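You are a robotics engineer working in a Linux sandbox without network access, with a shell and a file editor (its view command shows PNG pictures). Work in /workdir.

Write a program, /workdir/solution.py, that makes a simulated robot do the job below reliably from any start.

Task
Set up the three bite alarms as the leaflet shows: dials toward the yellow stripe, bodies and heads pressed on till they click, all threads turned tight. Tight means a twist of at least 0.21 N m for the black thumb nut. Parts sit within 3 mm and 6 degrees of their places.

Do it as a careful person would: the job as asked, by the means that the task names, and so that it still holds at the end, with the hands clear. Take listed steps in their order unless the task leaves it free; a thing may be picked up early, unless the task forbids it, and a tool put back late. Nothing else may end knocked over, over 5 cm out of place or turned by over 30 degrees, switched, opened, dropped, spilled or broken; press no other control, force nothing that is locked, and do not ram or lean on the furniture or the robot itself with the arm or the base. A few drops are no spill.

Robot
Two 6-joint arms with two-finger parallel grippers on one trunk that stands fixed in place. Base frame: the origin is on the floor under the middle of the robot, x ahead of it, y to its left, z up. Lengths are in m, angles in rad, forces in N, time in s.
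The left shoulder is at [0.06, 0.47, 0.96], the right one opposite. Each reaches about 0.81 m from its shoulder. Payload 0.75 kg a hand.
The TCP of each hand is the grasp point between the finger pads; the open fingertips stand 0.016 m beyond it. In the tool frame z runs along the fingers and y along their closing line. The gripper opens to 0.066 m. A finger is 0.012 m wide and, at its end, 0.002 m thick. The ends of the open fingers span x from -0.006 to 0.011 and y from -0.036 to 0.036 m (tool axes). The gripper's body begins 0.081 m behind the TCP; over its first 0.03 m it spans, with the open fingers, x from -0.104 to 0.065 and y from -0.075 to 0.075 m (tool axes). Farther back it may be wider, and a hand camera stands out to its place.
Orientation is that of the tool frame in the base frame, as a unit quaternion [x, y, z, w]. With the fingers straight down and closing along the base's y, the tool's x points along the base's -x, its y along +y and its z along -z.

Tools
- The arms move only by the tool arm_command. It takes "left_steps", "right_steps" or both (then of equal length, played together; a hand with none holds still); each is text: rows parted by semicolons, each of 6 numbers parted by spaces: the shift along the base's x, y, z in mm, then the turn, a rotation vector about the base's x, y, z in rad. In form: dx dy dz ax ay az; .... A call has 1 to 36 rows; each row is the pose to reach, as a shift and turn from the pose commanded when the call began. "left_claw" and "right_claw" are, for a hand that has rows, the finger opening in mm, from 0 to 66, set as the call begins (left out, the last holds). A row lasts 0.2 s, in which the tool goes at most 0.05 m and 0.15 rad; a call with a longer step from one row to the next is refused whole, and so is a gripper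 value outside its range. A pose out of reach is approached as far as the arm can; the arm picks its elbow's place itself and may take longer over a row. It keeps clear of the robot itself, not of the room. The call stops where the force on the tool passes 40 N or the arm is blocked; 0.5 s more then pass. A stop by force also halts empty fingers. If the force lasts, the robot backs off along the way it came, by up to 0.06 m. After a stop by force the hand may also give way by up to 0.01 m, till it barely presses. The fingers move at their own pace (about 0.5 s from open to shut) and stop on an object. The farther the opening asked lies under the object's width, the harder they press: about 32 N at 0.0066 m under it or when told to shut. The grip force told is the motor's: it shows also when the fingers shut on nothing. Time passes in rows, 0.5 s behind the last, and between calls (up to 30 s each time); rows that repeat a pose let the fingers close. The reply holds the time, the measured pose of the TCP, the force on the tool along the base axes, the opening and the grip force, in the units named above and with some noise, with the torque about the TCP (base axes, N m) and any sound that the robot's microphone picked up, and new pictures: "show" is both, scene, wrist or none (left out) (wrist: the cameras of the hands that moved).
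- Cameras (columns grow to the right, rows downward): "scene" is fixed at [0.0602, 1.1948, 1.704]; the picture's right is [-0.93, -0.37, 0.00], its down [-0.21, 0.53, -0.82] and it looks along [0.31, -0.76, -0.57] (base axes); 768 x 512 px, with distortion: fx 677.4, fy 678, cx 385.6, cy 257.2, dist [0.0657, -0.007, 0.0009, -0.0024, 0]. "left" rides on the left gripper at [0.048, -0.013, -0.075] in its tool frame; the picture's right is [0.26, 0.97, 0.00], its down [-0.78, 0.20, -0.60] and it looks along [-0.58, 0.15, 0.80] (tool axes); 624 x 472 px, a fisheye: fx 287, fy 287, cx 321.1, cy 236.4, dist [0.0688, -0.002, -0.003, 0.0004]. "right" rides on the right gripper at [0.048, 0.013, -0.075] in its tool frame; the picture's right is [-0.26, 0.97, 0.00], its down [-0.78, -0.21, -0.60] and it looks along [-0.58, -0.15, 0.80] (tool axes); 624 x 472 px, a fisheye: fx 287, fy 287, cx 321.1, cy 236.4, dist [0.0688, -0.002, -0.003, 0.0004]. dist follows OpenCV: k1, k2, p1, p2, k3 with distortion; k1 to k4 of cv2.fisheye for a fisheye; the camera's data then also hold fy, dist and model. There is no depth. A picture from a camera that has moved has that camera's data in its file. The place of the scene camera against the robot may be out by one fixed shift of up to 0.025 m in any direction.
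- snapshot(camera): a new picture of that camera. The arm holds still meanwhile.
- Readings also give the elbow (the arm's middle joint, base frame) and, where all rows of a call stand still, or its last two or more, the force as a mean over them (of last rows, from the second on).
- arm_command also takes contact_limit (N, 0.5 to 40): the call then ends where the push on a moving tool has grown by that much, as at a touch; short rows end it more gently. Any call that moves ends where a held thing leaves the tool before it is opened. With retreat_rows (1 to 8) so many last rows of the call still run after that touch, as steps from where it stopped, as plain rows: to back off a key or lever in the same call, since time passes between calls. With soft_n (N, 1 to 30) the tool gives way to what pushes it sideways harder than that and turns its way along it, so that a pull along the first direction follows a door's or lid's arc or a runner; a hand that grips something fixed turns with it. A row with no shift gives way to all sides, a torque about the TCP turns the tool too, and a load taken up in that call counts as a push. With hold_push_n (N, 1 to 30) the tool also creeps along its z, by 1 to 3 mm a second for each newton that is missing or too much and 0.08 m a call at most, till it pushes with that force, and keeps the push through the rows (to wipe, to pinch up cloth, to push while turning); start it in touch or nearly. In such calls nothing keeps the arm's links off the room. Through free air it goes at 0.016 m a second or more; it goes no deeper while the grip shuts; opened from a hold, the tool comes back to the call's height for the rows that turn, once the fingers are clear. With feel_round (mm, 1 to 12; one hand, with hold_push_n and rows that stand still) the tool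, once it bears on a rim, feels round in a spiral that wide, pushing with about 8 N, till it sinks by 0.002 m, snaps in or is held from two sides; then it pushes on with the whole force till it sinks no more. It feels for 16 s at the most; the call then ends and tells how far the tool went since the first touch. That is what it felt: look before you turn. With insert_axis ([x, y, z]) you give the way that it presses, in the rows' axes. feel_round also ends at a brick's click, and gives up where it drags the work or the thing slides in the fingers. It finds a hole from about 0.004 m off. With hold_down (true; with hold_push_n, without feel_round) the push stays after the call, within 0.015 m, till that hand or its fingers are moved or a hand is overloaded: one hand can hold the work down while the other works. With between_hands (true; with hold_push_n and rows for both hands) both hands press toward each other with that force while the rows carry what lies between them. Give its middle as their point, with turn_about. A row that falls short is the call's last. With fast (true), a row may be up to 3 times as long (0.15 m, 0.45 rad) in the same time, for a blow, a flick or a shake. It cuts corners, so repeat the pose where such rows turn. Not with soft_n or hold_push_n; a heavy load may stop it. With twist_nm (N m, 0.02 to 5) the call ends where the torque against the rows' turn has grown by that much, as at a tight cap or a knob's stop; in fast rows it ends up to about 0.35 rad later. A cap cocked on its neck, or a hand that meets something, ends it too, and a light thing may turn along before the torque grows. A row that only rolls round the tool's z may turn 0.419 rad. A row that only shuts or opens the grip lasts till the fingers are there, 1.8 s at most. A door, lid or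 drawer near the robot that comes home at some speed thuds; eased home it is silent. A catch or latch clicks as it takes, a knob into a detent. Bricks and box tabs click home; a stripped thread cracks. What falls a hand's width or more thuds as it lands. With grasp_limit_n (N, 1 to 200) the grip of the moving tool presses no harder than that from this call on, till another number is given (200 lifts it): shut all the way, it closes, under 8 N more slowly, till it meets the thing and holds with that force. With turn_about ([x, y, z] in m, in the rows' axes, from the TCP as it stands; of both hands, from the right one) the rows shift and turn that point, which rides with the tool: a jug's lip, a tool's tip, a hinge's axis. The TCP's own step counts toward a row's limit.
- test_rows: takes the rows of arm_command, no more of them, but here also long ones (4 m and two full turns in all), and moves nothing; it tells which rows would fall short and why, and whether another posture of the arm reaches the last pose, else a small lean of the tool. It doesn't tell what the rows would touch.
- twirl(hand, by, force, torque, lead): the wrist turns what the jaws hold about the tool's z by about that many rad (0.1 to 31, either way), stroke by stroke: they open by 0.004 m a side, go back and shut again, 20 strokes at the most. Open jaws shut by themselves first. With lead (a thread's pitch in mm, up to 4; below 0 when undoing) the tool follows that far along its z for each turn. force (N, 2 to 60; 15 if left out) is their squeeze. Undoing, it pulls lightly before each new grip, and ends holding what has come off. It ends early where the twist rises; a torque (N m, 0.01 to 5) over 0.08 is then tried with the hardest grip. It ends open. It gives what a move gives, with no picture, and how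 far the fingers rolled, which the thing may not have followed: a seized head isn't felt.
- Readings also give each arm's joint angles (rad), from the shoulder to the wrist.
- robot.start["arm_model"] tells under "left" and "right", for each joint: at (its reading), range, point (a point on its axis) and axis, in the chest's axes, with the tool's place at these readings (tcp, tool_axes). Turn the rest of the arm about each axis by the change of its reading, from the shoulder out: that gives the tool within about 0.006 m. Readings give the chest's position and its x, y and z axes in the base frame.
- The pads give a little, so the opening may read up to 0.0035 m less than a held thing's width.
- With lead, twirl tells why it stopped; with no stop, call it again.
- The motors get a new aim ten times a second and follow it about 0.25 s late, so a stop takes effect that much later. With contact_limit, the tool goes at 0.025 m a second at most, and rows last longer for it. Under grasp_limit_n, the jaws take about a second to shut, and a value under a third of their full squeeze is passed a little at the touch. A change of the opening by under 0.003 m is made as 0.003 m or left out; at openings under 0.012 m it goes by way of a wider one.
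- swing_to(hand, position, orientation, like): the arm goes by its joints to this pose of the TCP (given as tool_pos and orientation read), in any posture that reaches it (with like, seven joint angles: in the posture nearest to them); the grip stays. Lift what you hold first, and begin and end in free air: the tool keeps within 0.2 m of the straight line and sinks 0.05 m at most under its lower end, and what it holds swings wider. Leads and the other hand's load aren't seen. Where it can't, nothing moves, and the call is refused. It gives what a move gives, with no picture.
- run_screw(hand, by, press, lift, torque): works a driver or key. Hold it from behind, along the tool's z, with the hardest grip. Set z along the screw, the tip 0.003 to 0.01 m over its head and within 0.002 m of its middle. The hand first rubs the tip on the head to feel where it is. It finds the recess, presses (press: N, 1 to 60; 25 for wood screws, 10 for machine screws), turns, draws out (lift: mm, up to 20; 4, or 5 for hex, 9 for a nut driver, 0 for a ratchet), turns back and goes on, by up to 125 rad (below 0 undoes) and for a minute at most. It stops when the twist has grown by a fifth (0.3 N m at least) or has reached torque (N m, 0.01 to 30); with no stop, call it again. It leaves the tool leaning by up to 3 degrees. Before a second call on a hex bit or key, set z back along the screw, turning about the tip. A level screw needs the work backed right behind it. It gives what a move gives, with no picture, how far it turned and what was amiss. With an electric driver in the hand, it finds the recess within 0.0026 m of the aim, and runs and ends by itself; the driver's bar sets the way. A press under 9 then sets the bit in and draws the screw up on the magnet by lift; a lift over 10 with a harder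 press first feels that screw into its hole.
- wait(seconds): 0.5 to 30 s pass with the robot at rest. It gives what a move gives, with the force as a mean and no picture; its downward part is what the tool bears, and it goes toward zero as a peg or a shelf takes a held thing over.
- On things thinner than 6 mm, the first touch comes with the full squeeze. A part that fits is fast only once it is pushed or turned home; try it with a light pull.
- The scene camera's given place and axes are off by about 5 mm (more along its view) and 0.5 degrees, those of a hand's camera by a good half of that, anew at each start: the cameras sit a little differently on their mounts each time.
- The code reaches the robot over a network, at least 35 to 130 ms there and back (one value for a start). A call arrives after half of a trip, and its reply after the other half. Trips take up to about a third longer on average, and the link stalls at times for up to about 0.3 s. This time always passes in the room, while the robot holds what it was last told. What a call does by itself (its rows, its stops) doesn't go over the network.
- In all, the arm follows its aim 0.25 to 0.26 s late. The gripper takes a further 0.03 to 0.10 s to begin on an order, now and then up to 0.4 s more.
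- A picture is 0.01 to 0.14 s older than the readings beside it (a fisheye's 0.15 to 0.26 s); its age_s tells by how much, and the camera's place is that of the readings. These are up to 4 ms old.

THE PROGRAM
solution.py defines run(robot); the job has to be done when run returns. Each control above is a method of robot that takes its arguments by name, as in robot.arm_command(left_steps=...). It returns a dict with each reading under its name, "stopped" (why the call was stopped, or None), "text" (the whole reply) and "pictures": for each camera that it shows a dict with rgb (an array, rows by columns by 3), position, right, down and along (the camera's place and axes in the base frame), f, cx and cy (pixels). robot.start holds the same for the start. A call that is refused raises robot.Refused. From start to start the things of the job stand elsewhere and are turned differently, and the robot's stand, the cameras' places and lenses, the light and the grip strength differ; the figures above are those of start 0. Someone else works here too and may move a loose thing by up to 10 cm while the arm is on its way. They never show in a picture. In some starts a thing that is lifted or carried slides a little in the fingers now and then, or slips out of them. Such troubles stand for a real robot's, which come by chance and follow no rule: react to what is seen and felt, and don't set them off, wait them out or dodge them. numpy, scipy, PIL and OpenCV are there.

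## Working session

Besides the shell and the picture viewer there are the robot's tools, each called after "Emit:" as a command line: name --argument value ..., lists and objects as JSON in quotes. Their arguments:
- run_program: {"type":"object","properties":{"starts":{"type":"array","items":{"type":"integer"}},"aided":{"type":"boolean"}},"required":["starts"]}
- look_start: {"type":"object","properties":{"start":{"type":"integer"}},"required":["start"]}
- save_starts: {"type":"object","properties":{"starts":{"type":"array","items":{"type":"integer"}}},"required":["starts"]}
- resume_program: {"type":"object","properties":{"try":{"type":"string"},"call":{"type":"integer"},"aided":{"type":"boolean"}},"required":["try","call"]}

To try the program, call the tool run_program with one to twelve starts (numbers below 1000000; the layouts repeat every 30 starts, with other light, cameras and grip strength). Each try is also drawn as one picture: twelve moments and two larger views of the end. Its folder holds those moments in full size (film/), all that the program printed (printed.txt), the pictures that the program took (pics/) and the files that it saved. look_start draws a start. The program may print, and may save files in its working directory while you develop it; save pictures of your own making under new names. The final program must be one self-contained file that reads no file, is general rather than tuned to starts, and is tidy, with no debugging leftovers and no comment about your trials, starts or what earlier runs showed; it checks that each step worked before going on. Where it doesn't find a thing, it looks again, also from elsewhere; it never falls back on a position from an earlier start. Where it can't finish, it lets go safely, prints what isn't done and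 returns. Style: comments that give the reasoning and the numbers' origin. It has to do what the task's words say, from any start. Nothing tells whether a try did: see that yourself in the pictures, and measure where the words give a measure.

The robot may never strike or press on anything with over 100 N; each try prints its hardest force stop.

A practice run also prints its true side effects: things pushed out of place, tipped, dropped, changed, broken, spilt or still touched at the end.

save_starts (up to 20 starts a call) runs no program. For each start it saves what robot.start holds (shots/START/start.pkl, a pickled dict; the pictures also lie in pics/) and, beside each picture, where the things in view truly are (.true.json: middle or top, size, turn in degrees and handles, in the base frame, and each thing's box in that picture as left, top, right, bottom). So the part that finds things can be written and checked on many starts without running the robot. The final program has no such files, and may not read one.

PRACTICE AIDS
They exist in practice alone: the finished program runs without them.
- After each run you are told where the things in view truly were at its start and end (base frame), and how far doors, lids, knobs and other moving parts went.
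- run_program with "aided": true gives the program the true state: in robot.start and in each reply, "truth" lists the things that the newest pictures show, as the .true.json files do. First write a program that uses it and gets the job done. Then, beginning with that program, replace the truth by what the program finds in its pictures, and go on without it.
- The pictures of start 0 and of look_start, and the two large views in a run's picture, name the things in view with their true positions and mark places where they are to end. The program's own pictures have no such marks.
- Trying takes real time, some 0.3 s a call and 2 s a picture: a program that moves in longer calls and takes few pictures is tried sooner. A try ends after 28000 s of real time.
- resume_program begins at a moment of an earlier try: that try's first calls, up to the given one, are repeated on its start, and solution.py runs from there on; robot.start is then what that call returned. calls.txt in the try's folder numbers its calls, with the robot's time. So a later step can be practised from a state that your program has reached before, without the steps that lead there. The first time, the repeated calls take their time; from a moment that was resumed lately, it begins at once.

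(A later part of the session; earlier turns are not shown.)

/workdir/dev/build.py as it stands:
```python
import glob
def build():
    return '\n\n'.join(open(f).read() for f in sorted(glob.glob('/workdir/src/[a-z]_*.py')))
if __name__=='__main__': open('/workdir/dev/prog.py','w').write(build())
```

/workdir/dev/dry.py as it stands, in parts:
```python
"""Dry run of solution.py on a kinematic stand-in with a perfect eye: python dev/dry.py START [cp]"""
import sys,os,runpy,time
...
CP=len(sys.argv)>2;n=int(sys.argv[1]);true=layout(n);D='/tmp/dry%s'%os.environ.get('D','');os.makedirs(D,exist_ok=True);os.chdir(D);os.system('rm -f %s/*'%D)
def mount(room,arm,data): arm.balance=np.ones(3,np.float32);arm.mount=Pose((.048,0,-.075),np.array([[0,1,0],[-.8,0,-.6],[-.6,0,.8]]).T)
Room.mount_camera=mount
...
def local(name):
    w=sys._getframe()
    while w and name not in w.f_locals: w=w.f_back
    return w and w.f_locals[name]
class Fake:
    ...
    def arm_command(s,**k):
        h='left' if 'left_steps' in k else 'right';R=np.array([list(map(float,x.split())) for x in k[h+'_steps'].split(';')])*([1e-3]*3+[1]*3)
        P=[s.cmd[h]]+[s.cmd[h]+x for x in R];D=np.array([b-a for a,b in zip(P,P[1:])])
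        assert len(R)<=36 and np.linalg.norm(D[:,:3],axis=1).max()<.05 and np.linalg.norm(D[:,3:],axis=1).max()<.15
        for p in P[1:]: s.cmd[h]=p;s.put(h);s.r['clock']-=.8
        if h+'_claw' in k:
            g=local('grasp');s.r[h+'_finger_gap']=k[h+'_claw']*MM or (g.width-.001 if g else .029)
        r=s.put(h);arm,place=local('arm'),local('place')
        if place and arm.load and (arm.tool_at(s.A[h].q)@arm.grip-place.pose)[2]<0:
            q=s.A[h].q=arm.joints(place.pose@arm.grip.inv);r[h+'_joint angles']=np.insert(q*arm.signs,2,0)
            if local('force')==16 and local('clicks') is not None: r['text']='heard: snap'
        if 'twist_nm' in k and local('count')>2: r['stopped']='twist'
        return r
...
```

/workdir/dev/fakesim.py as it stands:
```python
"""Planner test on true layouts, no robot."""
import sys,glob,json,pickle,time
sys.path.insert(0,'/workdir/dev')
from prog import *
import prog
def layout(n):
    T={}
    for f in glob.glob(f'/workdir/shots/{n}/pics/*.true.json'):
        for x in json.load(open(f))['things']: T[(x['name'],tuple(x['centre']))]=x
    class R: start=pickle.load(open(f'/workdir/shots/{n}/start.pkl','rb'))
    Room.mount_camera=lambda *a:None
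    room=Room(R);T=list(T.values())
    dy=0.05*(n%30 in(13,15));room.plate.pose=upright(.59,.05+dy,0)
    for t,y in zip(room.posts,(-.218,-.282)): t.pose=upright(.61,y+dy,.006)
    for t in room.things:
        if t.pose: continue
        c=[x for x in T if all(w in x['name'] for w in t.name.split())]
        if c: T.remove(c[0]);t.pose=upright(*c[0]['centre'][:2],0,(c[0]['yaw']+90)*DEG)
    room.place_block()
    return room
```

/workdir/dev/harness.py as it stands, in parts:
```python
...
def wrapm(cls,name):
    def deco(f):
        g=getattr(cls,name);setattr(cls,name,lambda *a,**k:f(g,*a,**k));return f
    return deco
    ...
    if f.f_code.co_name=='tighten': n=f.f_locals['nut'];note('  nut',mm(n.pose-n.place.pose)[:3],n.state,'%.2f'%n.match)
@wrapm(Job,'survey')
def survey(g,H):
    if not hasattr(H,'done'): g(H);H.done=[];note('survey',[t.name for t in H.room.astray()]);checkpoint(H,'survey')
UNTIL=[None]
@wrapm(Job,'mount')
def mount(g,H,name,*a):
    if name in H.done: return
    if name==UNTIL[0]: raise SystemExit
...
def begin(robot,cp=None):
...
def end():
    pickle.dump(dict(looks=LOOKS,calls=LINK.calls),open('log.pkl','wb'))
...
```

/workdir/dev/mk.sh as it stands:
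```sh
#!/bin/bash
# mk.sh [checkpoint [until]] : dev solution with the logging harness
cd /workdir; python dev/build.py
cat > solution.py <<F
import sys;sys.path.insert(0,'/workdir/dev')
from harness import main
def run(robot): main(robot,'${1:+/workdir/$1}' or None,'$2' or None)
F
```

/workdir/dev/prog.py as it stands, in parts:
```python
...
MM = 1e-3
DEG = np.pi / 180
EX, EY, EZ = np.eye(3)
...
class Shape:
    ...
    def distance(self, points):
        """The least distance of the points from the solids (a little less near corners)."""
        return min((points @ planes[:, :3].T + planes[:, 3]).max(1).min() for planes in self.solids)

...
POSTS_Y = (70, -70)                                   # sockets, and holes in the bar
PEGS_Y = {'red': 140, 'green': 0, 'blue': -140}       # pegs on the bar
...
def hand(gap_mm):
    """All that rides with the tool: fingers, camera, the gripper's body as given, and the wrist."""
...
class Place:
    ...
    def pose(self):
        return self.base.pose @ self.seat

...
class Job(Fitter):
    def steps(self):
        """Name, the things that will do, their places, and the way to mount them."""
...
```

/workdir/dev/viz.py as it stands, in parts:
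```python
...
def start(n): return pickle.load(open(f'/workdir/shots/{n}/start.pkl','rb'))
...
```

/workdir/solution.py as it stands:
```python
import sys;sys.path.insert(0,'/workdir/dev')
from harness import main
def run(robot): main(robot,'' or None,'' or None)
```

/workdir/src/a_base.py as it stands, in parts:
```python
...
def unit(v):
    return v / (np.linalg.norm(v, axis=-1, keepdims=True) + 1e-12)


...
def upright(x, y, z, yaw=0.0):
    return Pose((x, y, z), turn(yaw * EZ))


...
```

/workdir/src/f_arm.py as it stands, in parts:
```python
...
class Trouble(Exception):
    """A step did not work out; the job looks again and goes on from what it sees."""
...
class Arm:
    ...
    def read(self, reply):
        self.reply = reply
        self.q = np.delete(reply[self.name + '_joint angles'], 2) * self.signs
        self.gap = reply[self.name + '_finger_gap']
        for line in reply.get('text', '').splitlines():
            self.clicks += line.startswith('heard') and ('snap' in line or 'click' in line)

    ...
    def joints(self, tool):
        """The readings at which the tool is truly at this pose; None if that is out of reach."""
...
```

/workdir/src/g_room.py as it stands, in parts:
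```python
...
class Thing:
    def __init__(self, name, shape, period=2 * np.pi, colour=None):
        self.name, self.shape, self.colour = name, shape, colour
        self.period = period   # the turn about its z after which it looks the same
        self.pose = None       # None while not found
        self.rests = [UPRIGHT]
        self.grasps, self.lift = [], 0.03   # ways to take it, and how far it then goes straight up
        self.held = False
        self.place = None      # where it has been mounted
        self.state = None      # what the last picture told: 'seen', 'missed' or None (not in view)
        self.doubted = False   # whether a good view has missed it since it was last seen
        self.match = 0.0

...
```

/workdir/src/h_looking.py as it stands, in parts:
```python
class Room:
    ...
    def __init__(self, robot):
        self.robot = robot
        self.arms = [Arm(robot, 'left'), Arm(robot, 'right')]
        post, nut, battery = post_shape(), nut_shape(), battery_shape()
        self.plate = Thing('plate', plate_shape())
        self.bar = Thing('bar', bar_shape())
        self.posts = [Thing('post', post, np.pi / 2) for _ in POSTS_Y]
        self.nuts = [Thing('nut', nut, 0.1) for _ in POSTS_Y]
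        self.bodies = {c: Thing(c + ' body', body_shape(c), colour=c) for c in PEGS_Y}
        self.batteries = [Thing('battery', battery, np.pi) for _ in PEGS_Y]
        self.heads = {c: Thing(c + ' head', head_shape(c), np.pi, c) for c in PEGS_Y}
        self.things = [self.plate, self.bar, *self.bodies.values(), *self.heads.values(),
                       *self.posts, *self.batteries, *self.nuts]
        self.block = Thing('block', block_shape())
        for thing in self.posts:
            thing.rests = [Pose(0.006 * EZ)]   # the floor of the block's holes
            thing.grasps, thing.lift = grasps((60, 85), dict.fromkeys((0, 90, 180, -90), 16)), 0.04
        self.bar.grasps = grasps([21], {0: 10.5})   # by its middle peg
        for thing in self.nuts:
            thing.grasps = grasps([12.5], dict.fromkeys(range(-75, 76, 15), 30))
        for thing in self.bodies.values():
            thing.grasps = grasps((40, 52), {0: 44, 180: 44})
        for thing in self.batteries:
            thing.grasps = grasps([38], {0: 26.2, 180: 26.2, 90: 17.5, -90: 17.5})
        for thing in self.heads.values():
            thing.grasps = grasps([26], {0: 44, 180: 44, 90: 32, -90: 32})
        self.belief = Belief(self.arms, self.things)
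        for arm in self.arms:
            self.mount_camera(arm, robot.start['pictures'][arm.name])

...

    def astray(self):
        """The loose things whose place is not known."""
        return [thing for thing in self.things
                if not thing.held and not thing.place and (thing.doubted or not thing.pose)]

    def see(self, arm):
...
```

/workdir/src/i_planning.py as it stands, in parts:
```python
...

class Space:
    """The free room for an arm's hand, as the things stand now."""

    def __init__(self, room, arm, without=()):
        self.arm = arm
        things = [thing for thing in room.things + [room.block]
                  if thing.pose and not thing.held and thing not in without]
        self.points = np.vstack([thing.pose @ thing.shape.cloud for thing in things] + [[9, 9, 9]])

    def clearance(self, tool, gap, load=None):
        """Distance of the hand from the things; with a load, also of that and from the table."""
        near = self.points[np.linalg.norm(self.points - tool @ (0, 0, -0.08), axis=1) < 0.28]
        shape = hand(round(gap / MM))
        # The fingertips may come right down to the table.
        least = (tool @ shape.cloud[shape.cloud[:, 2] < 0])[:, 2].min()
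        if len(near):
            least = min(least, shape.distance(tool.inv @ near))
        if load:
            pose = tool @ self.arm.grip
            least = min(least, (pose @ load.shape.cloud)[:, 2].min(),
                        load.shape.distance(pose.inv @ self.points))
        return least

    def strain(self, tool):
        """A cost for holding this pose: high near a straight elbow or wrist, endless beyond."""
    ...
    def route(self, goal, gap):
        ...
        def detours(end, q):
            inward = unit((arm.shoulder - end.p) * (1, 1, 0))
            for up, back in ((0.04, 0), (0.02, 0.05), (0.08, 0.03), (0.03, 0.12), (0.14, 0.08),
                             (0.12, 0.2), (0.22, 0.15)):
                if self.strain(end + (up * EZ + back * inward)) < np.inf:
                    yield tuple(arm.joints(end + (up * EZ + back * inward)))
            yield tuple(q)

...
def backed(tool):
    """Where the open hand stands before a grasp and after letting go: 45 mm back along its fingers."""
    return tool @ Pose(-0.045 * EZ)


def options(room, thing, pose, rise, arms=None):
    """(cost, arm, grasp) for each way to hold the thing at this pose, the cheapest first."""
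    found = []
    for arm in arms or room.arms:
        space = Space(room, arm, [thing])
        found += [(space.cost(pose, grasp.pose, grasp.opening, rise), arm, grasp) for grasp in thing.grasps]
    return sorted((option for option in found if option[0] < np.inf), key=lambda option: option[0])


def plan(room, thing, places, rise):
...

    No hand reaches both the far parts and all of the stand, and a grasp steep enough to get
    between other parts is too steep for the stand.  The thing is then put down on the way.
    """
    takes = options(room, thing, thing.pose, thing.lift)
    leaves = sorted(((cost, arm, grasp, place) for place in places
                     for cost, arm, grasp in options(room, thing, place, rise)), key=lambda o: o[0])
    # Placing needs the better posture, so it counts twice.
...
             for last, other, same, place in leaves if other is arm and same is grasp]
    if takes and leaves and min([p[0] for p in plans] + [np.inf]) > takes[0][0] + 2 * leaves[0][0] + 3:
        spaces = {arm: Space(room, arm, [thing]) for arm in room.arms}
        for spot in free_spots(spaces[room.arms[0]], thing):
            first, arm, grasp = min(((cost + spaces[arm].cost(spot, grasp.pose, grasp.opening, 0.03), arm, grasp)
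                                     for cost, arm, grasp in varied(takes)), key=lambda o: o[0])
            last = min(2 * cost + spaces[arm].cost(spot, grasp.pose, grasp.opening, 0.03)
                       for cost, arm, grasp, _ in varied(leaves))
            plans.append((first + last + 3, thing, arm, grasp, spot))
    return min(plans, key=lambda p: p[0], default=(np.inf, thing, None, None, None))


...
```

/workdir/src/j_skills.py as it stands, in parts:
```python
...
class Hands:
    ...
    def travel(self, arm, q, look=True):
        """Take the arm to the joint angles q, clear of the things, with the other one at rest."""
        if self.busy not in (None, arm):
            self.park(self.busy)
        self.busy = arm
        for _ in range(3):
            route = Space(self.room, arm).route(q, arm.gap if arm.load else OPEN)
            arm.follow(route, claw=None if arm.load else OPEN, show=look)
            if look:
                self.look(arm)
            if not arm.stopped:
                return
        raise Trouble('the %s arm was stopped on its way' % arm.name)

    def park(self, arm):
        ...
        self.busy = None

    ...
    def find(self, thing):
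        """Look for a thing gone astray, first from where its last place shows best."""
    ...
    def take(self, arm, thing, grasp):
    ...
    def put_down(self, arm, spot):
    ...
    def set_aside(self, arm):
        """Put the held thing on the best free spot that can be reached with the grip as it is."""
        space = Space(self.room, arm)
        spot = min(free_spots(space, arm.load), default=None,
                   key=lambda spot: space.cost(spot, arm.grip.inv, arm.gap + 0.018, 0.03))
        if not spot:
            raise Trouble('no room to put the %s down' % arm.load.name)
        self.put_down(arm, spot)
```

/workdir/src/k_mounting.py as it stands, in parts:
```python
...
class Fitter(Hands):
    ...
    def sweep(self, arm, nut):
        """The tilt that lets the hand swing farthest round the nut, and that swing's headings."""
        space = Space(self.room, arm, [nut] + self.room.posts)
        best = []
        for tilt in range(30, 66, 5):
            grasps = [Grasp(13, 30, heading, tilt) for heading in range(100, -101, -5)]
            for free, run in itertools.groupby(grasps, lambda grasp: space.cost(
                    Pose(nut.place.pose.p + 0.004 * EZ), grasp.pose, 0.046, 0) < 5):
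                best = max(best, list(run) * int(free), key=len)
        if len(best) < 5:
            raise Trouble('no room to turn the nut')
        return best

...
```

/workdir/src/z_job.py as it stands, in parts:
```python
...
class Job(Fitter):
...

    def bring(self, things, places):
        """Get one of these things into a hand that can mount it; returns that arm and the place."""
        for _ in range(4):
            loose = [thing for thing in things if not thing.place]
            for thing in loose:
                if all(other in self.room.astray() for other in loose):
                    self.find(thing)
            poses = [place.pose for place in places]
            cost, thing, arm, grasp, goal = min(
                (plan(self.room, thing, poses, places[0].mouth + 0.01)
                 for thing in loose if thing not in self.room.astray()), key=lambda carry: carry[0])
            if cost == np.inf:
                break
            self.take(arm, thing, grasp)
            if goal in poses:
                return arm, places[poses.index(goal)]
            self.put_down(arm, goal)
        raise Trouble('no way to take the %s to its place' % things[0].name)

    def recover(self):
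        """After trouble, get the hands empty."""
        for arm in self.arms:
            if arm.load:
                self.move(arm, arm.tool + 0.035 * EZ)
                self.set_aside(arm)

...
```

```bash
cd /workdir; python - <<'E'
s=open('dev/dry.py').read()
s=s.replace("if 'twist_nm' in k and local('count')>2","if 'twist_nm' in k and local('stops') is not None and (s.__dict__.__setitem__('k',s.__dict__.get('k',0)+1) or s.k%5 in(4,0))")
open('dev/dry.py','w').write(s)
s=open('src/i_planning.py').read()
s=s.replace("takes[0][0] + 2 * leaves[0][0] + 3:","takes[0][0] + 2 * leaves[0][0] + thing.risk:").replace("(first + last + 3, thing","(first + last + thing.risk, thing")
open('src/i_planning.py','w').write(s)
s=open('src/g_room.py').read()
s=s.replace('''        self.held = False
''','''        self.risk = 3          # the planner's cost for putting it down on the way
        self.held = False
''')
open('src/g_room.py','w').write(s)
s=open('src/h_looking.py').read()
s=s.replace('''        self.bar.grasps =''','''            thing.risk = 8   # standing free, it tips at 8 degrees
        self.bar.grasps =''')
open('src/h_looking.py','w').write(s)
E
dev/mk.sh; python dev/dry.py 0; grep -E "take|==|put|sweep" /tmp/dry/notes.txt | cut -c1-70
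```

```text
dry: 43s cpu, 751s robot
  3 == left post clock 7 real 0 wait 0
  3 take post right 0 15 85 [ 610. -282.    6.]
 12   put [380.  -0.   0.] [-1.  -0.3  0.   0.   0.  -0. ] seen 0.80
 12 take post left -90 30 85 [379.  -0.   0.]
 22 == right post clock 68 real 5 wait 0
 22 take post right 90 55 60 [ 610. -218.    6.]
 32 == bar clock 103 real 7 wait 0
 32 take bar left 0 50 21 [456.  81.   0.]
 42 == left nut clock 136 real 7 wait 0
 42 take nut left -30 30 12.5 [ 340. -107.    0.]
 50   sweep 45 30 -100
 69 == right nut clock 228 real 14 wait 0
 69 take nut right -45 50 12.5 [ 529. -260.    0.]
 78   sweep 45 80 0
103 == red body clock 342 real 17 wait 0
103 take red body left 0 20 52 [459. 381.   0.]
115 == green body clock 376 real 17 wait 0
115 take green body left 0 50 40 [469. 481.   0.]
126 == blue body clock 412 real 20 wait 0
126 take blue body left 0 10 52 [372. 250.   0.]
134   put [380. 100.   0.] [-0.7  0.1  0.   0.   0.   0.1] seen 0.80
134 take blue body right 0 40 40 [379. 100.   0.]
146 == red battery clock 468 real 22 wait 0
146 take battery right 90 10 38 [ 384. -256.    0.]
154   put [380. -50.   0.] [-0.1 -0.6  0.   0.   0.  -0.1] seen 0.80
154 take battery left 0 25 38 [380. -51.   0.]
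164 == green battery clock 523 real 31 wait 0
164 take battery right 0 25 38 [ 617. -390.    0.]
173   put [430.  50.   0.] [-0.4 -0.7  0.   0.   0.  -0. ] seen 0.80
173 take battery left 0 55 38 [430.  49.   0.]
183 == blue battery clock 583 real 34 wait 1
183 take battery right 0 60 38 [ 646. -279.    0.]
193 == red head clock 617 real 35 wait 1
193 take red head left 0 25 26 [577. 453.   0.]
205 == green head clock 652 real 35 wait 1
205 take green head left 0 60 26 [541. 275.   0.]
216 == blue head clock 684 real 37 wait 1
216 take blue head left 0 15 26 [531. 347.   0.]
224   put [430.  -0.   0.] [-0.8  0.2  0.   0.   0.   0.1] seen 0.80
224 take blue head right 0 50 26 [429.   0.   0.]
237 == end clock 751 real 43 wait 1
```

```bash
cd /workdir; grep plan runs/012*/notes.txt; cat > /tmp/dryall.sh <<'E'
cd /workdir
for n in "$@"; do echo "$n $(D=$n python dev/dry.py $n 2>&1 | tail -3 | cut -c1-150 | tr '\n' '|') puts $(grep -c '  put' /tmp/dry$n/notes.txt)"; done
E
export OMP_NUM_THREADS=1 OPENBLAS_NUM_THREADS=1; (bash /tmp/dryall.sh 1 2 3 4 5 6 7 8 9 10 11 > /tmp/d1 &  bash /tmp/dryall.sh 12 13 14 15 16 17 18 19 20 21 > /tmp/d2; wait); cat /tmp/d1 /tmp/d2
```

```text
 16 plan post right 0 20 85 3.3 [380.  -0.   0.] False
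 24 plan post left -90 30 85 0.2 [590.4 122.5   8. ] True
 35 plan post right 90 55 85 6.5 [591.3 -16.9   8.4] True
 49 plan bar left 0 50 21 1.1 [591.5  52.4 108.1] True
1 prog.Trouble: the green head is not mounted||dry: 44s cpu, 703s robot| puts 6
2 prog.Trouble: the green head is not mounted||dry: 42s cpu, 706s robot| puts 6
3 blue body: no free way|dry: 53s cpu, 820s robot| puts 7
4 dry: 41s cpu, 768s robot| puts 6
5 dry: 51s cpu, 809s robot| puts 7
6 prog.Trouble: the green head is not mounted||dry: 42s cpu, 692s robot| puts 5
7 prog.Trouble: the green head is not mounted||dry: 43s cpu, 723s robot| puts 7
8 dry: 54s cpu, 806s robot| puts 7
9 prog.Trouble: the green head is not mounted||dry: 40s cpu, 700s robot| puts 6
10 dry: 44s cpu, 772s robot| puts 6
11 prog.Trouble: the green head is not mounted||dry: 36s cpu, 669s robot| puts 5
12 blue body: no free way|blue body: no free way|dry: 57s cpu, 817s robot| puts 7
13 dry: 55s cpu, 798s robot| puts 8
14 green head: no free way|dry: 60s cpu, 842s robot| puts 9
15 prog.Trouble: the green head is not mounted||dry: 51s cpu, 700s robot| puts 6
16 dry: 45s cpu, 793s robot| puts 6
17 prog.Trouble: the blue body is not mounted||dry: 26s cpu, 459s robot| puts 3
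18 dry: 52s cpu, 803s robot| puts 7
19 dry: 42s cpu, 768s robot| puts 6
20 prog.Trouble: the green head is not mounted||dry: 44s cpu, 704s robot| puts 6
21 dry: 49s cpu, 810s robot| puts 7
```

```bash
cd /workdir; grep -A8 "== green head" /tmp/dry1/notes.txt | cut -c1-150;  grep -A8 "== blue body" /tmp/dry17/notes.txt | cut -c1-150; grep -A5 "== blue body" /tmp/dry3/notes.txt | cut -c1-150; cat > dev/cpl.py <<'E'
"""load a checkpoint without a robot"""
import sys,glob;sys.path.insert(0,'/workdir/dev')
from harness import *
import harness
def load(path):
    class R: start=pickle.load(open('/workdir/shots/0/start.pkl','rb'))
    os.chdir('/tmp');return begin(R,glob.glob(path)[0])[1]
E
python - <<'E'
import sys;sys.path.insert(0,'/workdir/dev')
from cpl import *
for path,name in(('/tmp/dry1/cp*red_head*','green head'),('/tmp/dry17/cp*green_body*','blue body')):
    H=load(path);room=H.room
    _,things,places,_=[s for s in H.steps() if s[0]==name][0];t=things[0]
    print(t.pose.p*1000,np.degrees(t.pose.yaw),[(x.name,(x.pose.p*1000).round()) for x in room.things if x is not t and np.linalg.norm(x.pose.p-t.pose.p)<.16])
    f=lambda o:[('%.1f'%c,a.name,g.heading,g.tilt,g.height) for c,a,g in o[:6]]
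    print(f(options(room,t,t.pose,t.lift)));print(f(options(room,t,places[0].pose,places[0].mouth+.01)))
E
```

```text
224 == green head clock 703 real 44 wait 1
224 PRINT green head: no way to take the green head to its place
224 PRINT green head: no way to take the green head to its place
224 PRINT green head: no way to take the green head to its place
224 PRINT green head: no way to take the green head to its place
224 PRINT green head: no way to take the green head to its place
224 PRINT green head: no way to take the green head to its place
224 Traceback (most recent call last):
  File "/workdir/dev/harness.py", line 104, in main
144 == blue body clock 459 real 25 wait 0
144 PRINT blue body: no way to take the blue body to its place
144 PRINT blue body: no way to take the blue body to its place
144 PRINT blue body: no way to take the blue body to its place
144 PRINT blue body: no way to take the blue body to its place
144 PRINT blue body: no way to take the blue body to its place
144 PRINT blue body: no way to take the blue body to its place
144 Traceback (most recent call last):
  File "/workdir/dev/harness.py", line 104, in main
136 == blue body clock 447 real 26 wait 0
136 take blue body left 0 65 40 [596. 219.   0.]
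140   took gap 43.0 [-0.1  0.  -0.   0.  -0.   0. ] m0.80
140 PRINT blue body: no free way
145   put [480. 100.   0.] [-0.5  0.3  0.   0.   0.   0. ] seen 0.80
145 take blue body right 0 50 52 [480. 100.   0.]
[678. 197.   0.] -33.0 [('red body', array([590., 190., 122.])), ('post', array([590., 120.,   8.]))]
[]
[('0.3', 'left', 0, 60, 26), ('0.4', 'left', 0, 65, 26), ('0.4', 'left', 0, 55, 26), ('0.5', 'left', 0, 70, 26), ('0.8', 'left', 0, 50, 26), ('2.0', 'left', 0, 45, 26)]
[588. 232.   0.] 5.0 [('red body', array([590., 190., 122.])), ('green head', array([498., 283.,   0.])), ('blue head', array([561., 355.,   0.])), ('post', array([590., 120.,   8.]))]
[]
[('0.1', 'right', 0, 40, 40), ('0.1', 'right', 0, 45, 52), ('0.1', 'right', 0, 45, 40), ('0.1', 'right', 0, 40, 52), ('0.1', 'right', 0, 50, 40), ('0.2', 'right', 0, 50, 52)]
```

```bash
cd /workdir; python - <<'E'
s=open('src/i_planning.py').read()
a=s.index('class Space:');b=s.index('    def clearance')
s=s[:a]+'''class Space:
    """The free room for an arm's hand among these points of the things."""

    def __init__(self, arm, points):
        self.arm, self.points = arm, points

'''+s[b:]
a=s.index('def options(')
s=s[:a]+'''def options(arms, points, thing, pose, rise):
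    """(cost, arm, grasp) for each way to hold the thing at this pose, the cheapest first."""
    found = [(Space(arm, points).cost(pose, grasp.pose, grasp.opening, rise), arm, grasp)
             for arm in arms for grasp in thing.grasps]
    return sorted((option for option in found if option[0] < np.inf), key=lambda option: option[0])


def varied(found):
    """The cheapest two options of each of the four best pairs of arm and heading."""
    kinds = {}
    for option in found:
        kinds.setdefault((option[1], option[2].heading), []).append(option)
    return [option for same in list(kinds.values())[:4] for option in same[:2]]


def free_spots(points, thing, half_width):
    """Poses on the table in front of the stand, with room for the fingers around them."""
    rows = np.arange(0.025 - half_width, 0.03 + half_width, 0.05)
    for x, y in itertools.product((0.33, 0.38, 0.43, 0.48), rows):
        if np.linalg.norm(points[:, :2] - (x, y), axis=1).min() > min(thing.shape.radius / 2, 0.02) + 0.03:
            for yaw in (-25, 0, 25):
                spot = upright(x, y, 0, yaw * DEG)
                if thing.shape.distance(spot.inv @ points) > 0.02:
                    yield spot


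def best_at(spot, found, points, weight=1):
    """The option that costs least if its grasp must also serve at this spot."""
    return min(((weight * cost + Space(arm, points).cost(spot, grasp.pose, grasp.opening, 0.03), arm, grasp)
                for cost, arm, grasp in found), key=lambda option: option[0])


def plan(room, thing, places, rise):
    """The next carry toward one of `places`: (cost, thing, arm, grasp, where it ends).

    No hand reaches both the far parts and all of the stand, and a grasp steep enough to get
    between other parts is too steep for the stand.  The thing is then put down on the way.
    """
    points = room.points([thing])
    takes = options(room.arms, points, thing, thing.pose, thing.lift)
    leaves = {place: options(room.arms, points, thing, place, rise) for place in places}
    # Placing needs the better posture, so it counts twice.
    plans = [(first + 2 * last, thing, arm, grasp, place) for first, arm, grasp in takes for place in places
             for last, other, same in leaves[place] if other is arm and same is grasp]
    leaves = sorted(sum(leaves.values(), []), key=lambda option: option[0])
    direct = min((carry[0] for carry in plans), default=np.inf)
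    if takes and leaves and direct > takes[0][0] + 2 * leaves[0][0] + thing.risk:
        for spot in free_spots(points, thing, 0.225):
            first, arm, grasp = best_at(spot, varied(takes), points)
            if first < np.inf:
                last = best_at(spot, varied(leaves), points, 2)[0]
                plans.append((first + last + thing.risk, thing, arm, grasp, spot))
    return min(plans, key=lambda carry: carry[0], default=(np.inf, thing, None, None, None))


def plan_aside(room, thing, keep_off):
    """A carry, as above, to a spot where the thing is easy to take and 9 cm from a point."""
    points = room.points([thing])
    takes = varied(options(room.arms, points, thing, thing.pose, thing.lift))
    points = np.vstack([points, room.finished_stand()])
    # Most parts go onto the stand with the fingers about 55 degrees off upright.
    later = [(0, arm, grasp) for arm in room.arms for grasp in thing.grasps
             if grasp.heading == 0 and grasp.tilt == 55]
    plans = []
    for spot in free_spots(points, thing, 0.425) if takes else ():
        if np.linalg.norm(spot.p - keep_off) > 0.09:
            first, arm, grasp = best_at(spot, takes, points)
            plans.append((first + min(best_at(spot, later, points)[0], 3) + 2 * abs(spot.p[1]),
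                          thing, arm, grasp, spot))
    return min(plans, key=lambda carry: carry[0], default=(np.inf, thing, None, None, None))
'''
open('src/i_planning.py','w').write(s)
s=open('src/h_looking.py').read()
s=s.replace('''    def astray(self):
        """The loose things whose place is not known."""
        return [thing for thing in self.things
                if not thing.held and not thing.place and (thing.doubted or not thing.pose)]
''','''    def points(self, without=()):
        """Points on all the things that a hand must keep clear of."""
        return np.vstack([thing.pose @ thing.shape.cloud for thing in self.things + [self.block]
                          if thing.pose and not thing.held and thing not in without] + [-9 * EZ])

    def finished_stand(self):
        """Points on the stand as it will be with everything mounted."""
        parts = [(self.posts[0], y, 8) for y in POSTS_Y] + [(self.bar, 0, 108)]
        for colour, y in PEGS_Y.items():
            parts += [(self.bodies[colour], y, 122), (self.heads[colour], y, 184)]
        return np.vstack([self.plate.pose @ (thing.shape.cloud + np.array([0, y, z]) * MM)
                          for thing, y, z in parts])

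    def loose(self):
        return [thing for thing in self.things if not (thing.held or thing.place or thing is self.plate)]

    def astray(self):
        """The things whose place is not known."""
        return [thing for thing in self.things
                if not thing.pose or (thing.doubted and thing in self.loose())]
''')
open('src/h_looking.py','w').write(s)
s=open('src/j_skills.py').read()
s=s.replace("Space(self.room, arm).route","Space(arm, self.room.points()).route").replace('''        space = Space(self.room, arm)
        spot = min(free_spots(space, arm.load), default=None,''','''        space = Space(arm, self.room.points())
        spot = min(free_spots(space.points, arm.load, 0.425), default=None,''')
open('src/j_skills.py','w').write(s)
s=open('src/k_mounting.py').read()
s=s.replace("Space(self.room, arm, [nut] + self.room.posts)","Space(arm, self.room.points([nut] + self.room.posts))")
open('src/k_mounting.py','w').write(s)
s=open('src/z_job.py').read()
a=s.index('    def bring(');b=s.index('    def recover')
s=s[:a]+'''    def carry(self, cost, thing, arm, grasp, goal):
        if cost == np.inf:
            raise Trouble('no way to take the %s' % thing.name)
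        self.take(arm, thing, grasp)
        self.put_down(arm, goal)

    def ease(self, thing, points):
        """The least cost of taking the thing where it stands, among these points."""
        return min([9] + [option[0] for option in options(self.arms, points, thing, thing.pose, thing.lift)])

    def make_way(self):
        """Move out the parts that the finished stand would shut in, nearest to the robot first."""
        room = self.room
        for thing in sorted(room.loose(), key=lambda thing: thing.pose.p[0] if thing.pose else 0):
            if thing.pose and thing not in room.posts + [room.bar]:
                points = room.points(room.loose())
                if self.ease(thing, np.vstack([points, room.finished_stand()])) > self.ease(thing, points) + 1:
                    self.find(thing)
                    self.unblock(thing)
                    self.carry(*plan_aside(room, thing, thing.pose.p))

    def unblock(self, thing):
        """If loose neighbours leave the fingers no room at the thing, move them aside."""
        room = self.room
        near = [other for other in room.loose() if other is not thing and other not in room.astray()
                and other.shape.distance(other.pose.inv @ thing.pose.p[None]) < 0.1]
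        for other in sorted(near, key=lambda other: self.ease(thing, room.points([thing, other]))):
            if self.ease(thing, room.points([thing])) > self.ease(thing, room.points([thing] + near)) + 4:
                carry = plan_aside(room, other, thing.pose.p)
                if carry[0] < np.inf:
                    self.carry(*carry)

    def bring(self, things, places):
        """Get one of these things into a hand that can mount it; returns that arm and the place."""
        room = self.room
        for _ in range(4):
            loose = [thing for thing in things if not thing.place]
            if all(thing in room.astray() for thing in loose):
                self.find(loose[0])
            poses = [place.pose for place in places]
            carry = cost, thing, arm, grasp, goal = min(
                (plan(room, thing, poses, places[0].mouth + 0.01)
                 for thing in loose if thing not in room.astray()), key=lambda carry: carry[0])
            if cost == np.inf:
                self.unblock(thing)
            elif goal in poses:
                self.take(arm, thing, grasp)
                return arm, places[poses.index(goal)]
            else:
                self.carry(*carry)
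        raise Trouble('no way to take the %s to its place' % things[0].name)

'''+s[b:]
a=s.index('    def mount(')
s=s[:a]+'''    def insist(self, name, action):
        for _ in range(6):
            try:
                self.recover()
                return action()
            except Trouble as trouble:
                print('%s: %s' % (name, trouble))
        raise Trouble('%s did not work out' % name)

    def work(self):
        self.insist('survey', self.survey)
        self.insist('making way', self.make_way)
        for name, things, places, fasten in self.steps():
            self.insist(name, lambda: fasten(*self.bring(things, places)))
        self.park(self.busy)


def run(robot):
    Job(robot).work()
'''
open('src/z_job.py','w').write(s)
s=open('dev/harness.py').read()
a=s.index("@wrapm(Job,'survey')");b=s.index("UNTIL=[None]")
s=s[:a]+s[b:]
s=s.replace("@wrapm(Job,'mount')\ndef mount(g,H,name,*a):\n","@wrapm(Job,'insist')\ndef insist(g,H,name,*a):\n    H.__dict__.setdefault('done',[])\n")
open('dev/harness.py','w').write(s)
E
dev/mk.sh; cat > /tmp/dryall.sh <<'E'
cd /workdir
for n in "$@"; do echo "$n $(D=$n python dev/dry.py $n 2>&1 | tail -3 | cut -c1-150 | tr '\n' '|') puts $(grep -c '  put' /tmp/dry$n/notes.txt) early: $(sed -n '/== making/,/== left post/p' /tmp/dry$n/notes.txt | grep ' take ' | cut -c10-60 | tr '\n' '|')"; done
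E
export OMP_NUM_THREADS=1 OPENBLAS_NUM_THREADS=1; (bash /tmp/dryall.sh 1 2 3 6 7 9 11 > /tmp/d1 &  bash /tmp/dryall.sh 12 13 14 15 17 20 0 > /tmp/d2; wait); cat /tmp/d1 /tmp/d2
```

```text
1 prog.Trouble: bar did not work out||dry: 20s cpu, 144s robot| puts 3 early: blue body left 0 10 52 [574. 226.   0.]|green head left 0 40 26 [678. 197.   0.]|
2 dry: 49s cpu, 824s robot| puts 8 early: green head left -90 25 26 [610. 239.   0.]|
3 dry: 56s cpu, 862s robot| puts 9 early: nut right 0 30 12.5 [ 564. -126.    0.]|blue body left 0 15 52 [596. 219.   0.]|
6 dry: 56s cpu, 839s robot| puts 8 early: nut right 0 30 12.5 [ 553. -194.    0.]|green head left -90 10 26 [564. 244.   0.]|
7 dry: 48s cpu, 842s robot| puts 9 early: green head left 0 30 26 [615. 235.   0.]|
9 dry: 49s cpu, 817s robot| puts 8 early: green head left 0 20 26 [618. 229.   0.]|
11 prog.Trouble: green head did not work out||dry: 44s cpu, 688s robot| puts 6 early: nut right -15 40 12.5 [ 599. -145.    0.]|
12 prog.Trouble: bar did not work out||dry: 55s cpu, 546s robot| puts 26 early: blue body left 0 15 40 [593. 213.   0.]|
13 dry: 56s cpu, 798s robot| puts 8 early: 
14 green head: no free way|dry: 63s cpu, 842s robot| puts 9 early: 
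15 prog.Trouble: green head did not work out||dry: 55s cpu, 700s robot| puts 6 early: 
17 dry: 49s cpu, 818s robot| puts 8 early: blue body left 0 10 52 [588. 232.   0.]|
20 dry: 49s cpu, 819s robot| puts 8 early: nut right -30 30 12.5 [ 564. -137.    0.]|green head left 0 15 26 [592. 222.   0.]|
0 dry: 44s cpu, 750s robot| puts 5 early: 
```

```bash
cd /workdir; for n in 1 12; do grep -E "take|put|PRINT" /tmp/dry$n/notes.txt | head -14| cut -c1-80; done; python - <<'E'
import sys;sys.path.insert(0,'/workdir/dev')
from cpl import *
for path,name in(('/tmp/dry11/cp*red_head*','green head'),('/tmp/dry15/cp*red_head*','green head'),('/tmp/dry14/cp*red_head*','green head')):
    H=load(path);room=H.room
    _,things,places,_=[s for s in H.steps() if s[0]==name][0];t=things[0]
    print(t.pose.p*1000,np.degrees(t.pose.yaw),[(x.name,(x.pose.p*1000).round()) for x in room.things if x is not t and np.linalg.norm(x.pose.p-t.pose.p)<.16])
    f=lambda o:[('%.1f'%c,a.name,g.heading,g.tilt,g.height) for c,a,g in o[:6]]
    print(f(options(room.arms,room.points([t]),t,t.pose,t.lift)));print(f(options(room.arms,np.vstack([room.finished_stand(),room.points([t])]),t,t.pose,t.lift)))
E
```

```text
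  3 take blue body left 0 10 52 [574. 226.   0.]
 11   put [330.  -0.   0.] [-0.8  0.4  0.   0.   0.  -0.1] seen 0.80
 11 take green head left 0 40 26 [678. 197.   0.]
 19   put [480. 150.   0.] [-1.5  1.6  0.   0.   0.   0. ] seen 0.80
 19 take post right 0 15 85 [ 610. -282.    6.]
 28   put [ 380. -100.    0.] [-0.4 -0.5  0.   0.   0.  -0. ] seen 0.80
 28 take post left -90 30 85 [ 380. -100.    0.]
 38 take post right 90 55 60 [ 610. -218.    6.]
 48 PRINT bar: no way to take the bar to its place
 48 PRINT bar: no way to take the bar to its place
 48 PRINT bar: no way to take the bar to its place
 48 PRINT bar: no way to take the bar to its place
 48 PRINT bar: no way to take the bar to its place
 48 PRINT bar: no way to take the bar to its place
  3 take blue body left 0 15 40 [593. 213.   0.]
 11   put [430.  -0.   0.] [-0.9  0.3  0.   0.   0.   0. ] seen 0.80
 11 take post right 0 15 85 [ 610. -282.    6.]
 20   put [ 330. -100.    0.] [-0.3 -0.5  0.   0.   0.  -0. ] seen 0.80
 20 take post left -90 30 85 [ 330. -100.    0.]
 30 take post right 90 55 60 [ 610. -218.    6.]
 40 take blue body right 0 20 52 [429.   0.   0.]
 48   put [430. -50.   0.] [-0.8 -0.2  0.   0.   0.  -0.1] seen 0.80
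 48 take blue body left 0 30 52 [429. -50.   0.]
 57   put [430. -50.   0.] [-1.2  0.2  0.   0.   0.  -0. ] seen 0.80
 57 take blue body left 0 30 52 [429. -50.   0.]
 65   put [430. -50.   0.] [-1.3  0.   0.   0.   0.  -0.1] seen 0.80
 65 take blue body left 0 30 52 [429. -50.   0.]
 73   put [430. -50.   0.] [-1.4 -0.1  0.   0.   0.  -0.1] seen 0.80
[603. 239.   0.] 13.0 [('red body', array([590., 190., 122.])), ('blue head', array([634., 305.,   0.])), ('post', array([590., 120.,   8.]))]
[]
[]
[624. 279.   0.] 8.0 [('red body', array([590., 240., 122.])), ('blue head', array([496., 337.,   0.])), ('post', array([590., 170.,   8.]))]
[('0.7', 'left', -90, 55, 26), ('1.6', 'left', -90, 60, 26), ('1.7', 'left', -90, 50, 26)]
[('0.7', 'left', -90, 55, 26), ('1.6', 'left', -90, 60, 26), ('1.7', 'left', -90, 50, 26)]
[595. 306.   0.] -11.0 [('blue head', array([574., 372.,   0.]))]
[('1.0', 'left', -90, 20, 26), ('1.4', 'left', -90, 15, 26), ('1.8', 'left', -90, 25, 26)]
[('1.0', 'left', -90, 20, 26), ('1.4', 'left', -90, 15, 26), ('1.8', 'left', -90, 25, 26)]
```

```bash
cd /workdir; grep -E "take|put|PRINT" /tmp/dry15/notes.txt | tail -5| cut -c1-80; python - <<'E'
s=open('src/i_planning.py').read()
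s=s.replace('''            inward = unit((arm.shoulder - end.p) * (1, 1, 0))
            for up, back in ((0.04, 0), (0.02, 0.05), (0.08, 0.03), (0.03, 0.12), (0.14, 0.08),
                             (0.12, 0.2), (0.22, 0.15)):
                if self.strain(end + (up * EZ + back * inward)) < np.inf:
                    yield tuple(arm.joints(end + (up * EZ + back * inward)))
''','''            inward, back = unit((arm.shoulder - end.p) * (1, 1, 0)), unit(end.R[:, 2] * (-1, -1, 0))
            for shift in [up * EZ + far * inward for up, far in (
                    (0.04, 0), (0.02, 0.05), (0.08, 0.03), (0.03, 0.12), (0.14, 0.08), (0.12, 0.2),
                    (0.22, 0.15))] + [0.01 * EZ + 0.06 * back, 0.04 * EZ + 0.1 * back]:
                if self.strain(end + shift) < np.inf:
                    yield tuple(arm.joints(end + shift))
''')
a=s.index('def plan_aside(')
s=s[:a]+'''def plan_aside(room, thing, other):
    """A carry, as above, to a spot where the thing is easy to take and out of the way to `other`."""
    points = room.points([thing])
    takes = varied(options(room.arms, points, thing, thing.pose, thing.lift))
    points = np.vstack([points, room.finished_stand()])
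    ways = options(room.arms, room.points(room.loose()), other, other.pose, other.lift)[:6]
    reserved = np.vstack([points] + [other.pose @ backed(grasp.pose) @ hand(66).cloud for _, _, grasp in ways])
    # Most parts go onto the stand with the fingers about 55 degrees off upright.
    later = [(0, arm, grasp) for arm in room.arms for grasp in thing.grasps
             if grasp.heading == 0 and grasp.tilt == 55]
    plans = []
    for spot in free_spots(reserved[reserved[:, 2] < 0.12], thing, 0.425) if takes else ():
        first, arm, grasp = best_at(spot, takes, points)
        plans.append((first + min(best_at(spot, later, points)[0], 3) + 2 * abs(spot.p[1]),
                      thing, arm, grasp, spot))
    return min(plans, key=lambda carry: carry[0], default=(np.inf, thing, None, None, None))
'''
open('src/i_planning.py','w').write(s)
s=open('src/z_job.py').read()
a=s.index('    def make_way(');b=s.index('    def unblock')
s=s[:a]+'''    def make_way(self):
        """Move out the parts that the finished stand would shut in, nearest to the robot first."""
        room, stand = self.room, self.room.finished_stand()
        parts = [thing for thing in room.loose() if thing.pose and thing not in room.posts + [room.bar]]
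        for thing in sorted(parts, key=lambda thing: thing.pose.p[0]):
            if any(self.ease(thing, np.vstack([points, stand])) > self.ease(thing, points) + 1
                   for points in (room.points(room.loose()), room.points([thing]))):
                self.find(thing)
                self.unblock(thing)
                self.carry(*plan_aside(room, thing, room.bar))

'''+s[b:]
s=s.replace("plan_aside(room, other, thing.pose.p)","plan_aside(room, other, thing)")
open('src/z_job.py','w').write(s)
E
dev/mk.sh;export OMP_NUM_THREADS=1 OPENBLAS_NUM_THREADS=1; (bash /tmp/dryall.sh 1 3 11 22 23 24 25 4 > /tmp/d1 &  bash /tmp/dryall.sh 12 14 15 26 27 28 29 5 > /tmp/d2; wait); cat /tmp/d1 /tmp/d2
```

```text
226 PRINT green head: no free way
227 PRINT green head: no free way
228 PRINT green head: no free way
229 PRINT green head: no free way
230 PRINT green head: no free way
1 dry: 58s cpu, 848s robot| puts 9 early: blue body left 0 10 52 [574. 226.   0.]|green head left 0 40 26 [678. 197.   0.]|
3 dry: 56s cpu, 876s robot| puts 10 early: blue head left 0 10 26 [540. 302.   0.]|nut right 0 30 12.5 [ 564. -126.    0.]|blue body left 0 15 52 [596. 219.   0.]|
11 dry: 47s cpu, 839s robot| puts 9 early: nut right -15 40 12.5 [ 599. -145.    0.]|green head left 0 15 26 [603. 239.   0.]|
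22 dry: 51s cpu, 831s robot| puts 8 early: nut right -30 30 12.5 [ 545. -152.    0.]|green head left 0 10 26 [589. 214.   0.]|
23 dry: 43s cpu, 784s robot| puts 7 early: blue head left 0 20 26 [597. 273.   0.]|
24 dry: 52s cpu, 844s robot| puts 9 early: green head left 0 25 26 [629. 301.   0.]|
25 dry: 50s cpu, 825s robot| puts 8 early: blue body left 0 10 52 [568. 234.   0.]|green head left 0 35 26 [642. 285.   0.]|
4 dry: 44s cpu, 786s robot| puts 7 early: green head left -90 10 26 [528. 236.   0.]|
12 dry: 60s cpu, 825s robot| puts 8 early: blue body left 0 15 52 [593. 213.   0.]|
14 green head: no free way|dry: 64s cpu, 841s robot| puts 9 early: 
15 prog.Trouble: green head did not work out||dry: 59s cpu, 699s robot| puts 6 early: 
26 dry: 54s cpu, 794s robot| puts 7 early: green head left -90 10 26 [588. 238.   0.]|
27 prog.Trouble: blue battery did not work out||dry: 39s cpu, 645s robot| puts 7 early: blue body left 0 10 52 [584. 213.   0.]|
28 dry: 54s cpu, 813s robot| puts 7 early: green head left -90 15 26 [552. 273.   0.]|
29 dry: 48s cpu, 778s robot| puts 6 early: green head left -90 10 26 [515. 259.   0.]|
5 dry: 56s cpu, 809s robot| puts 7 early: 
```

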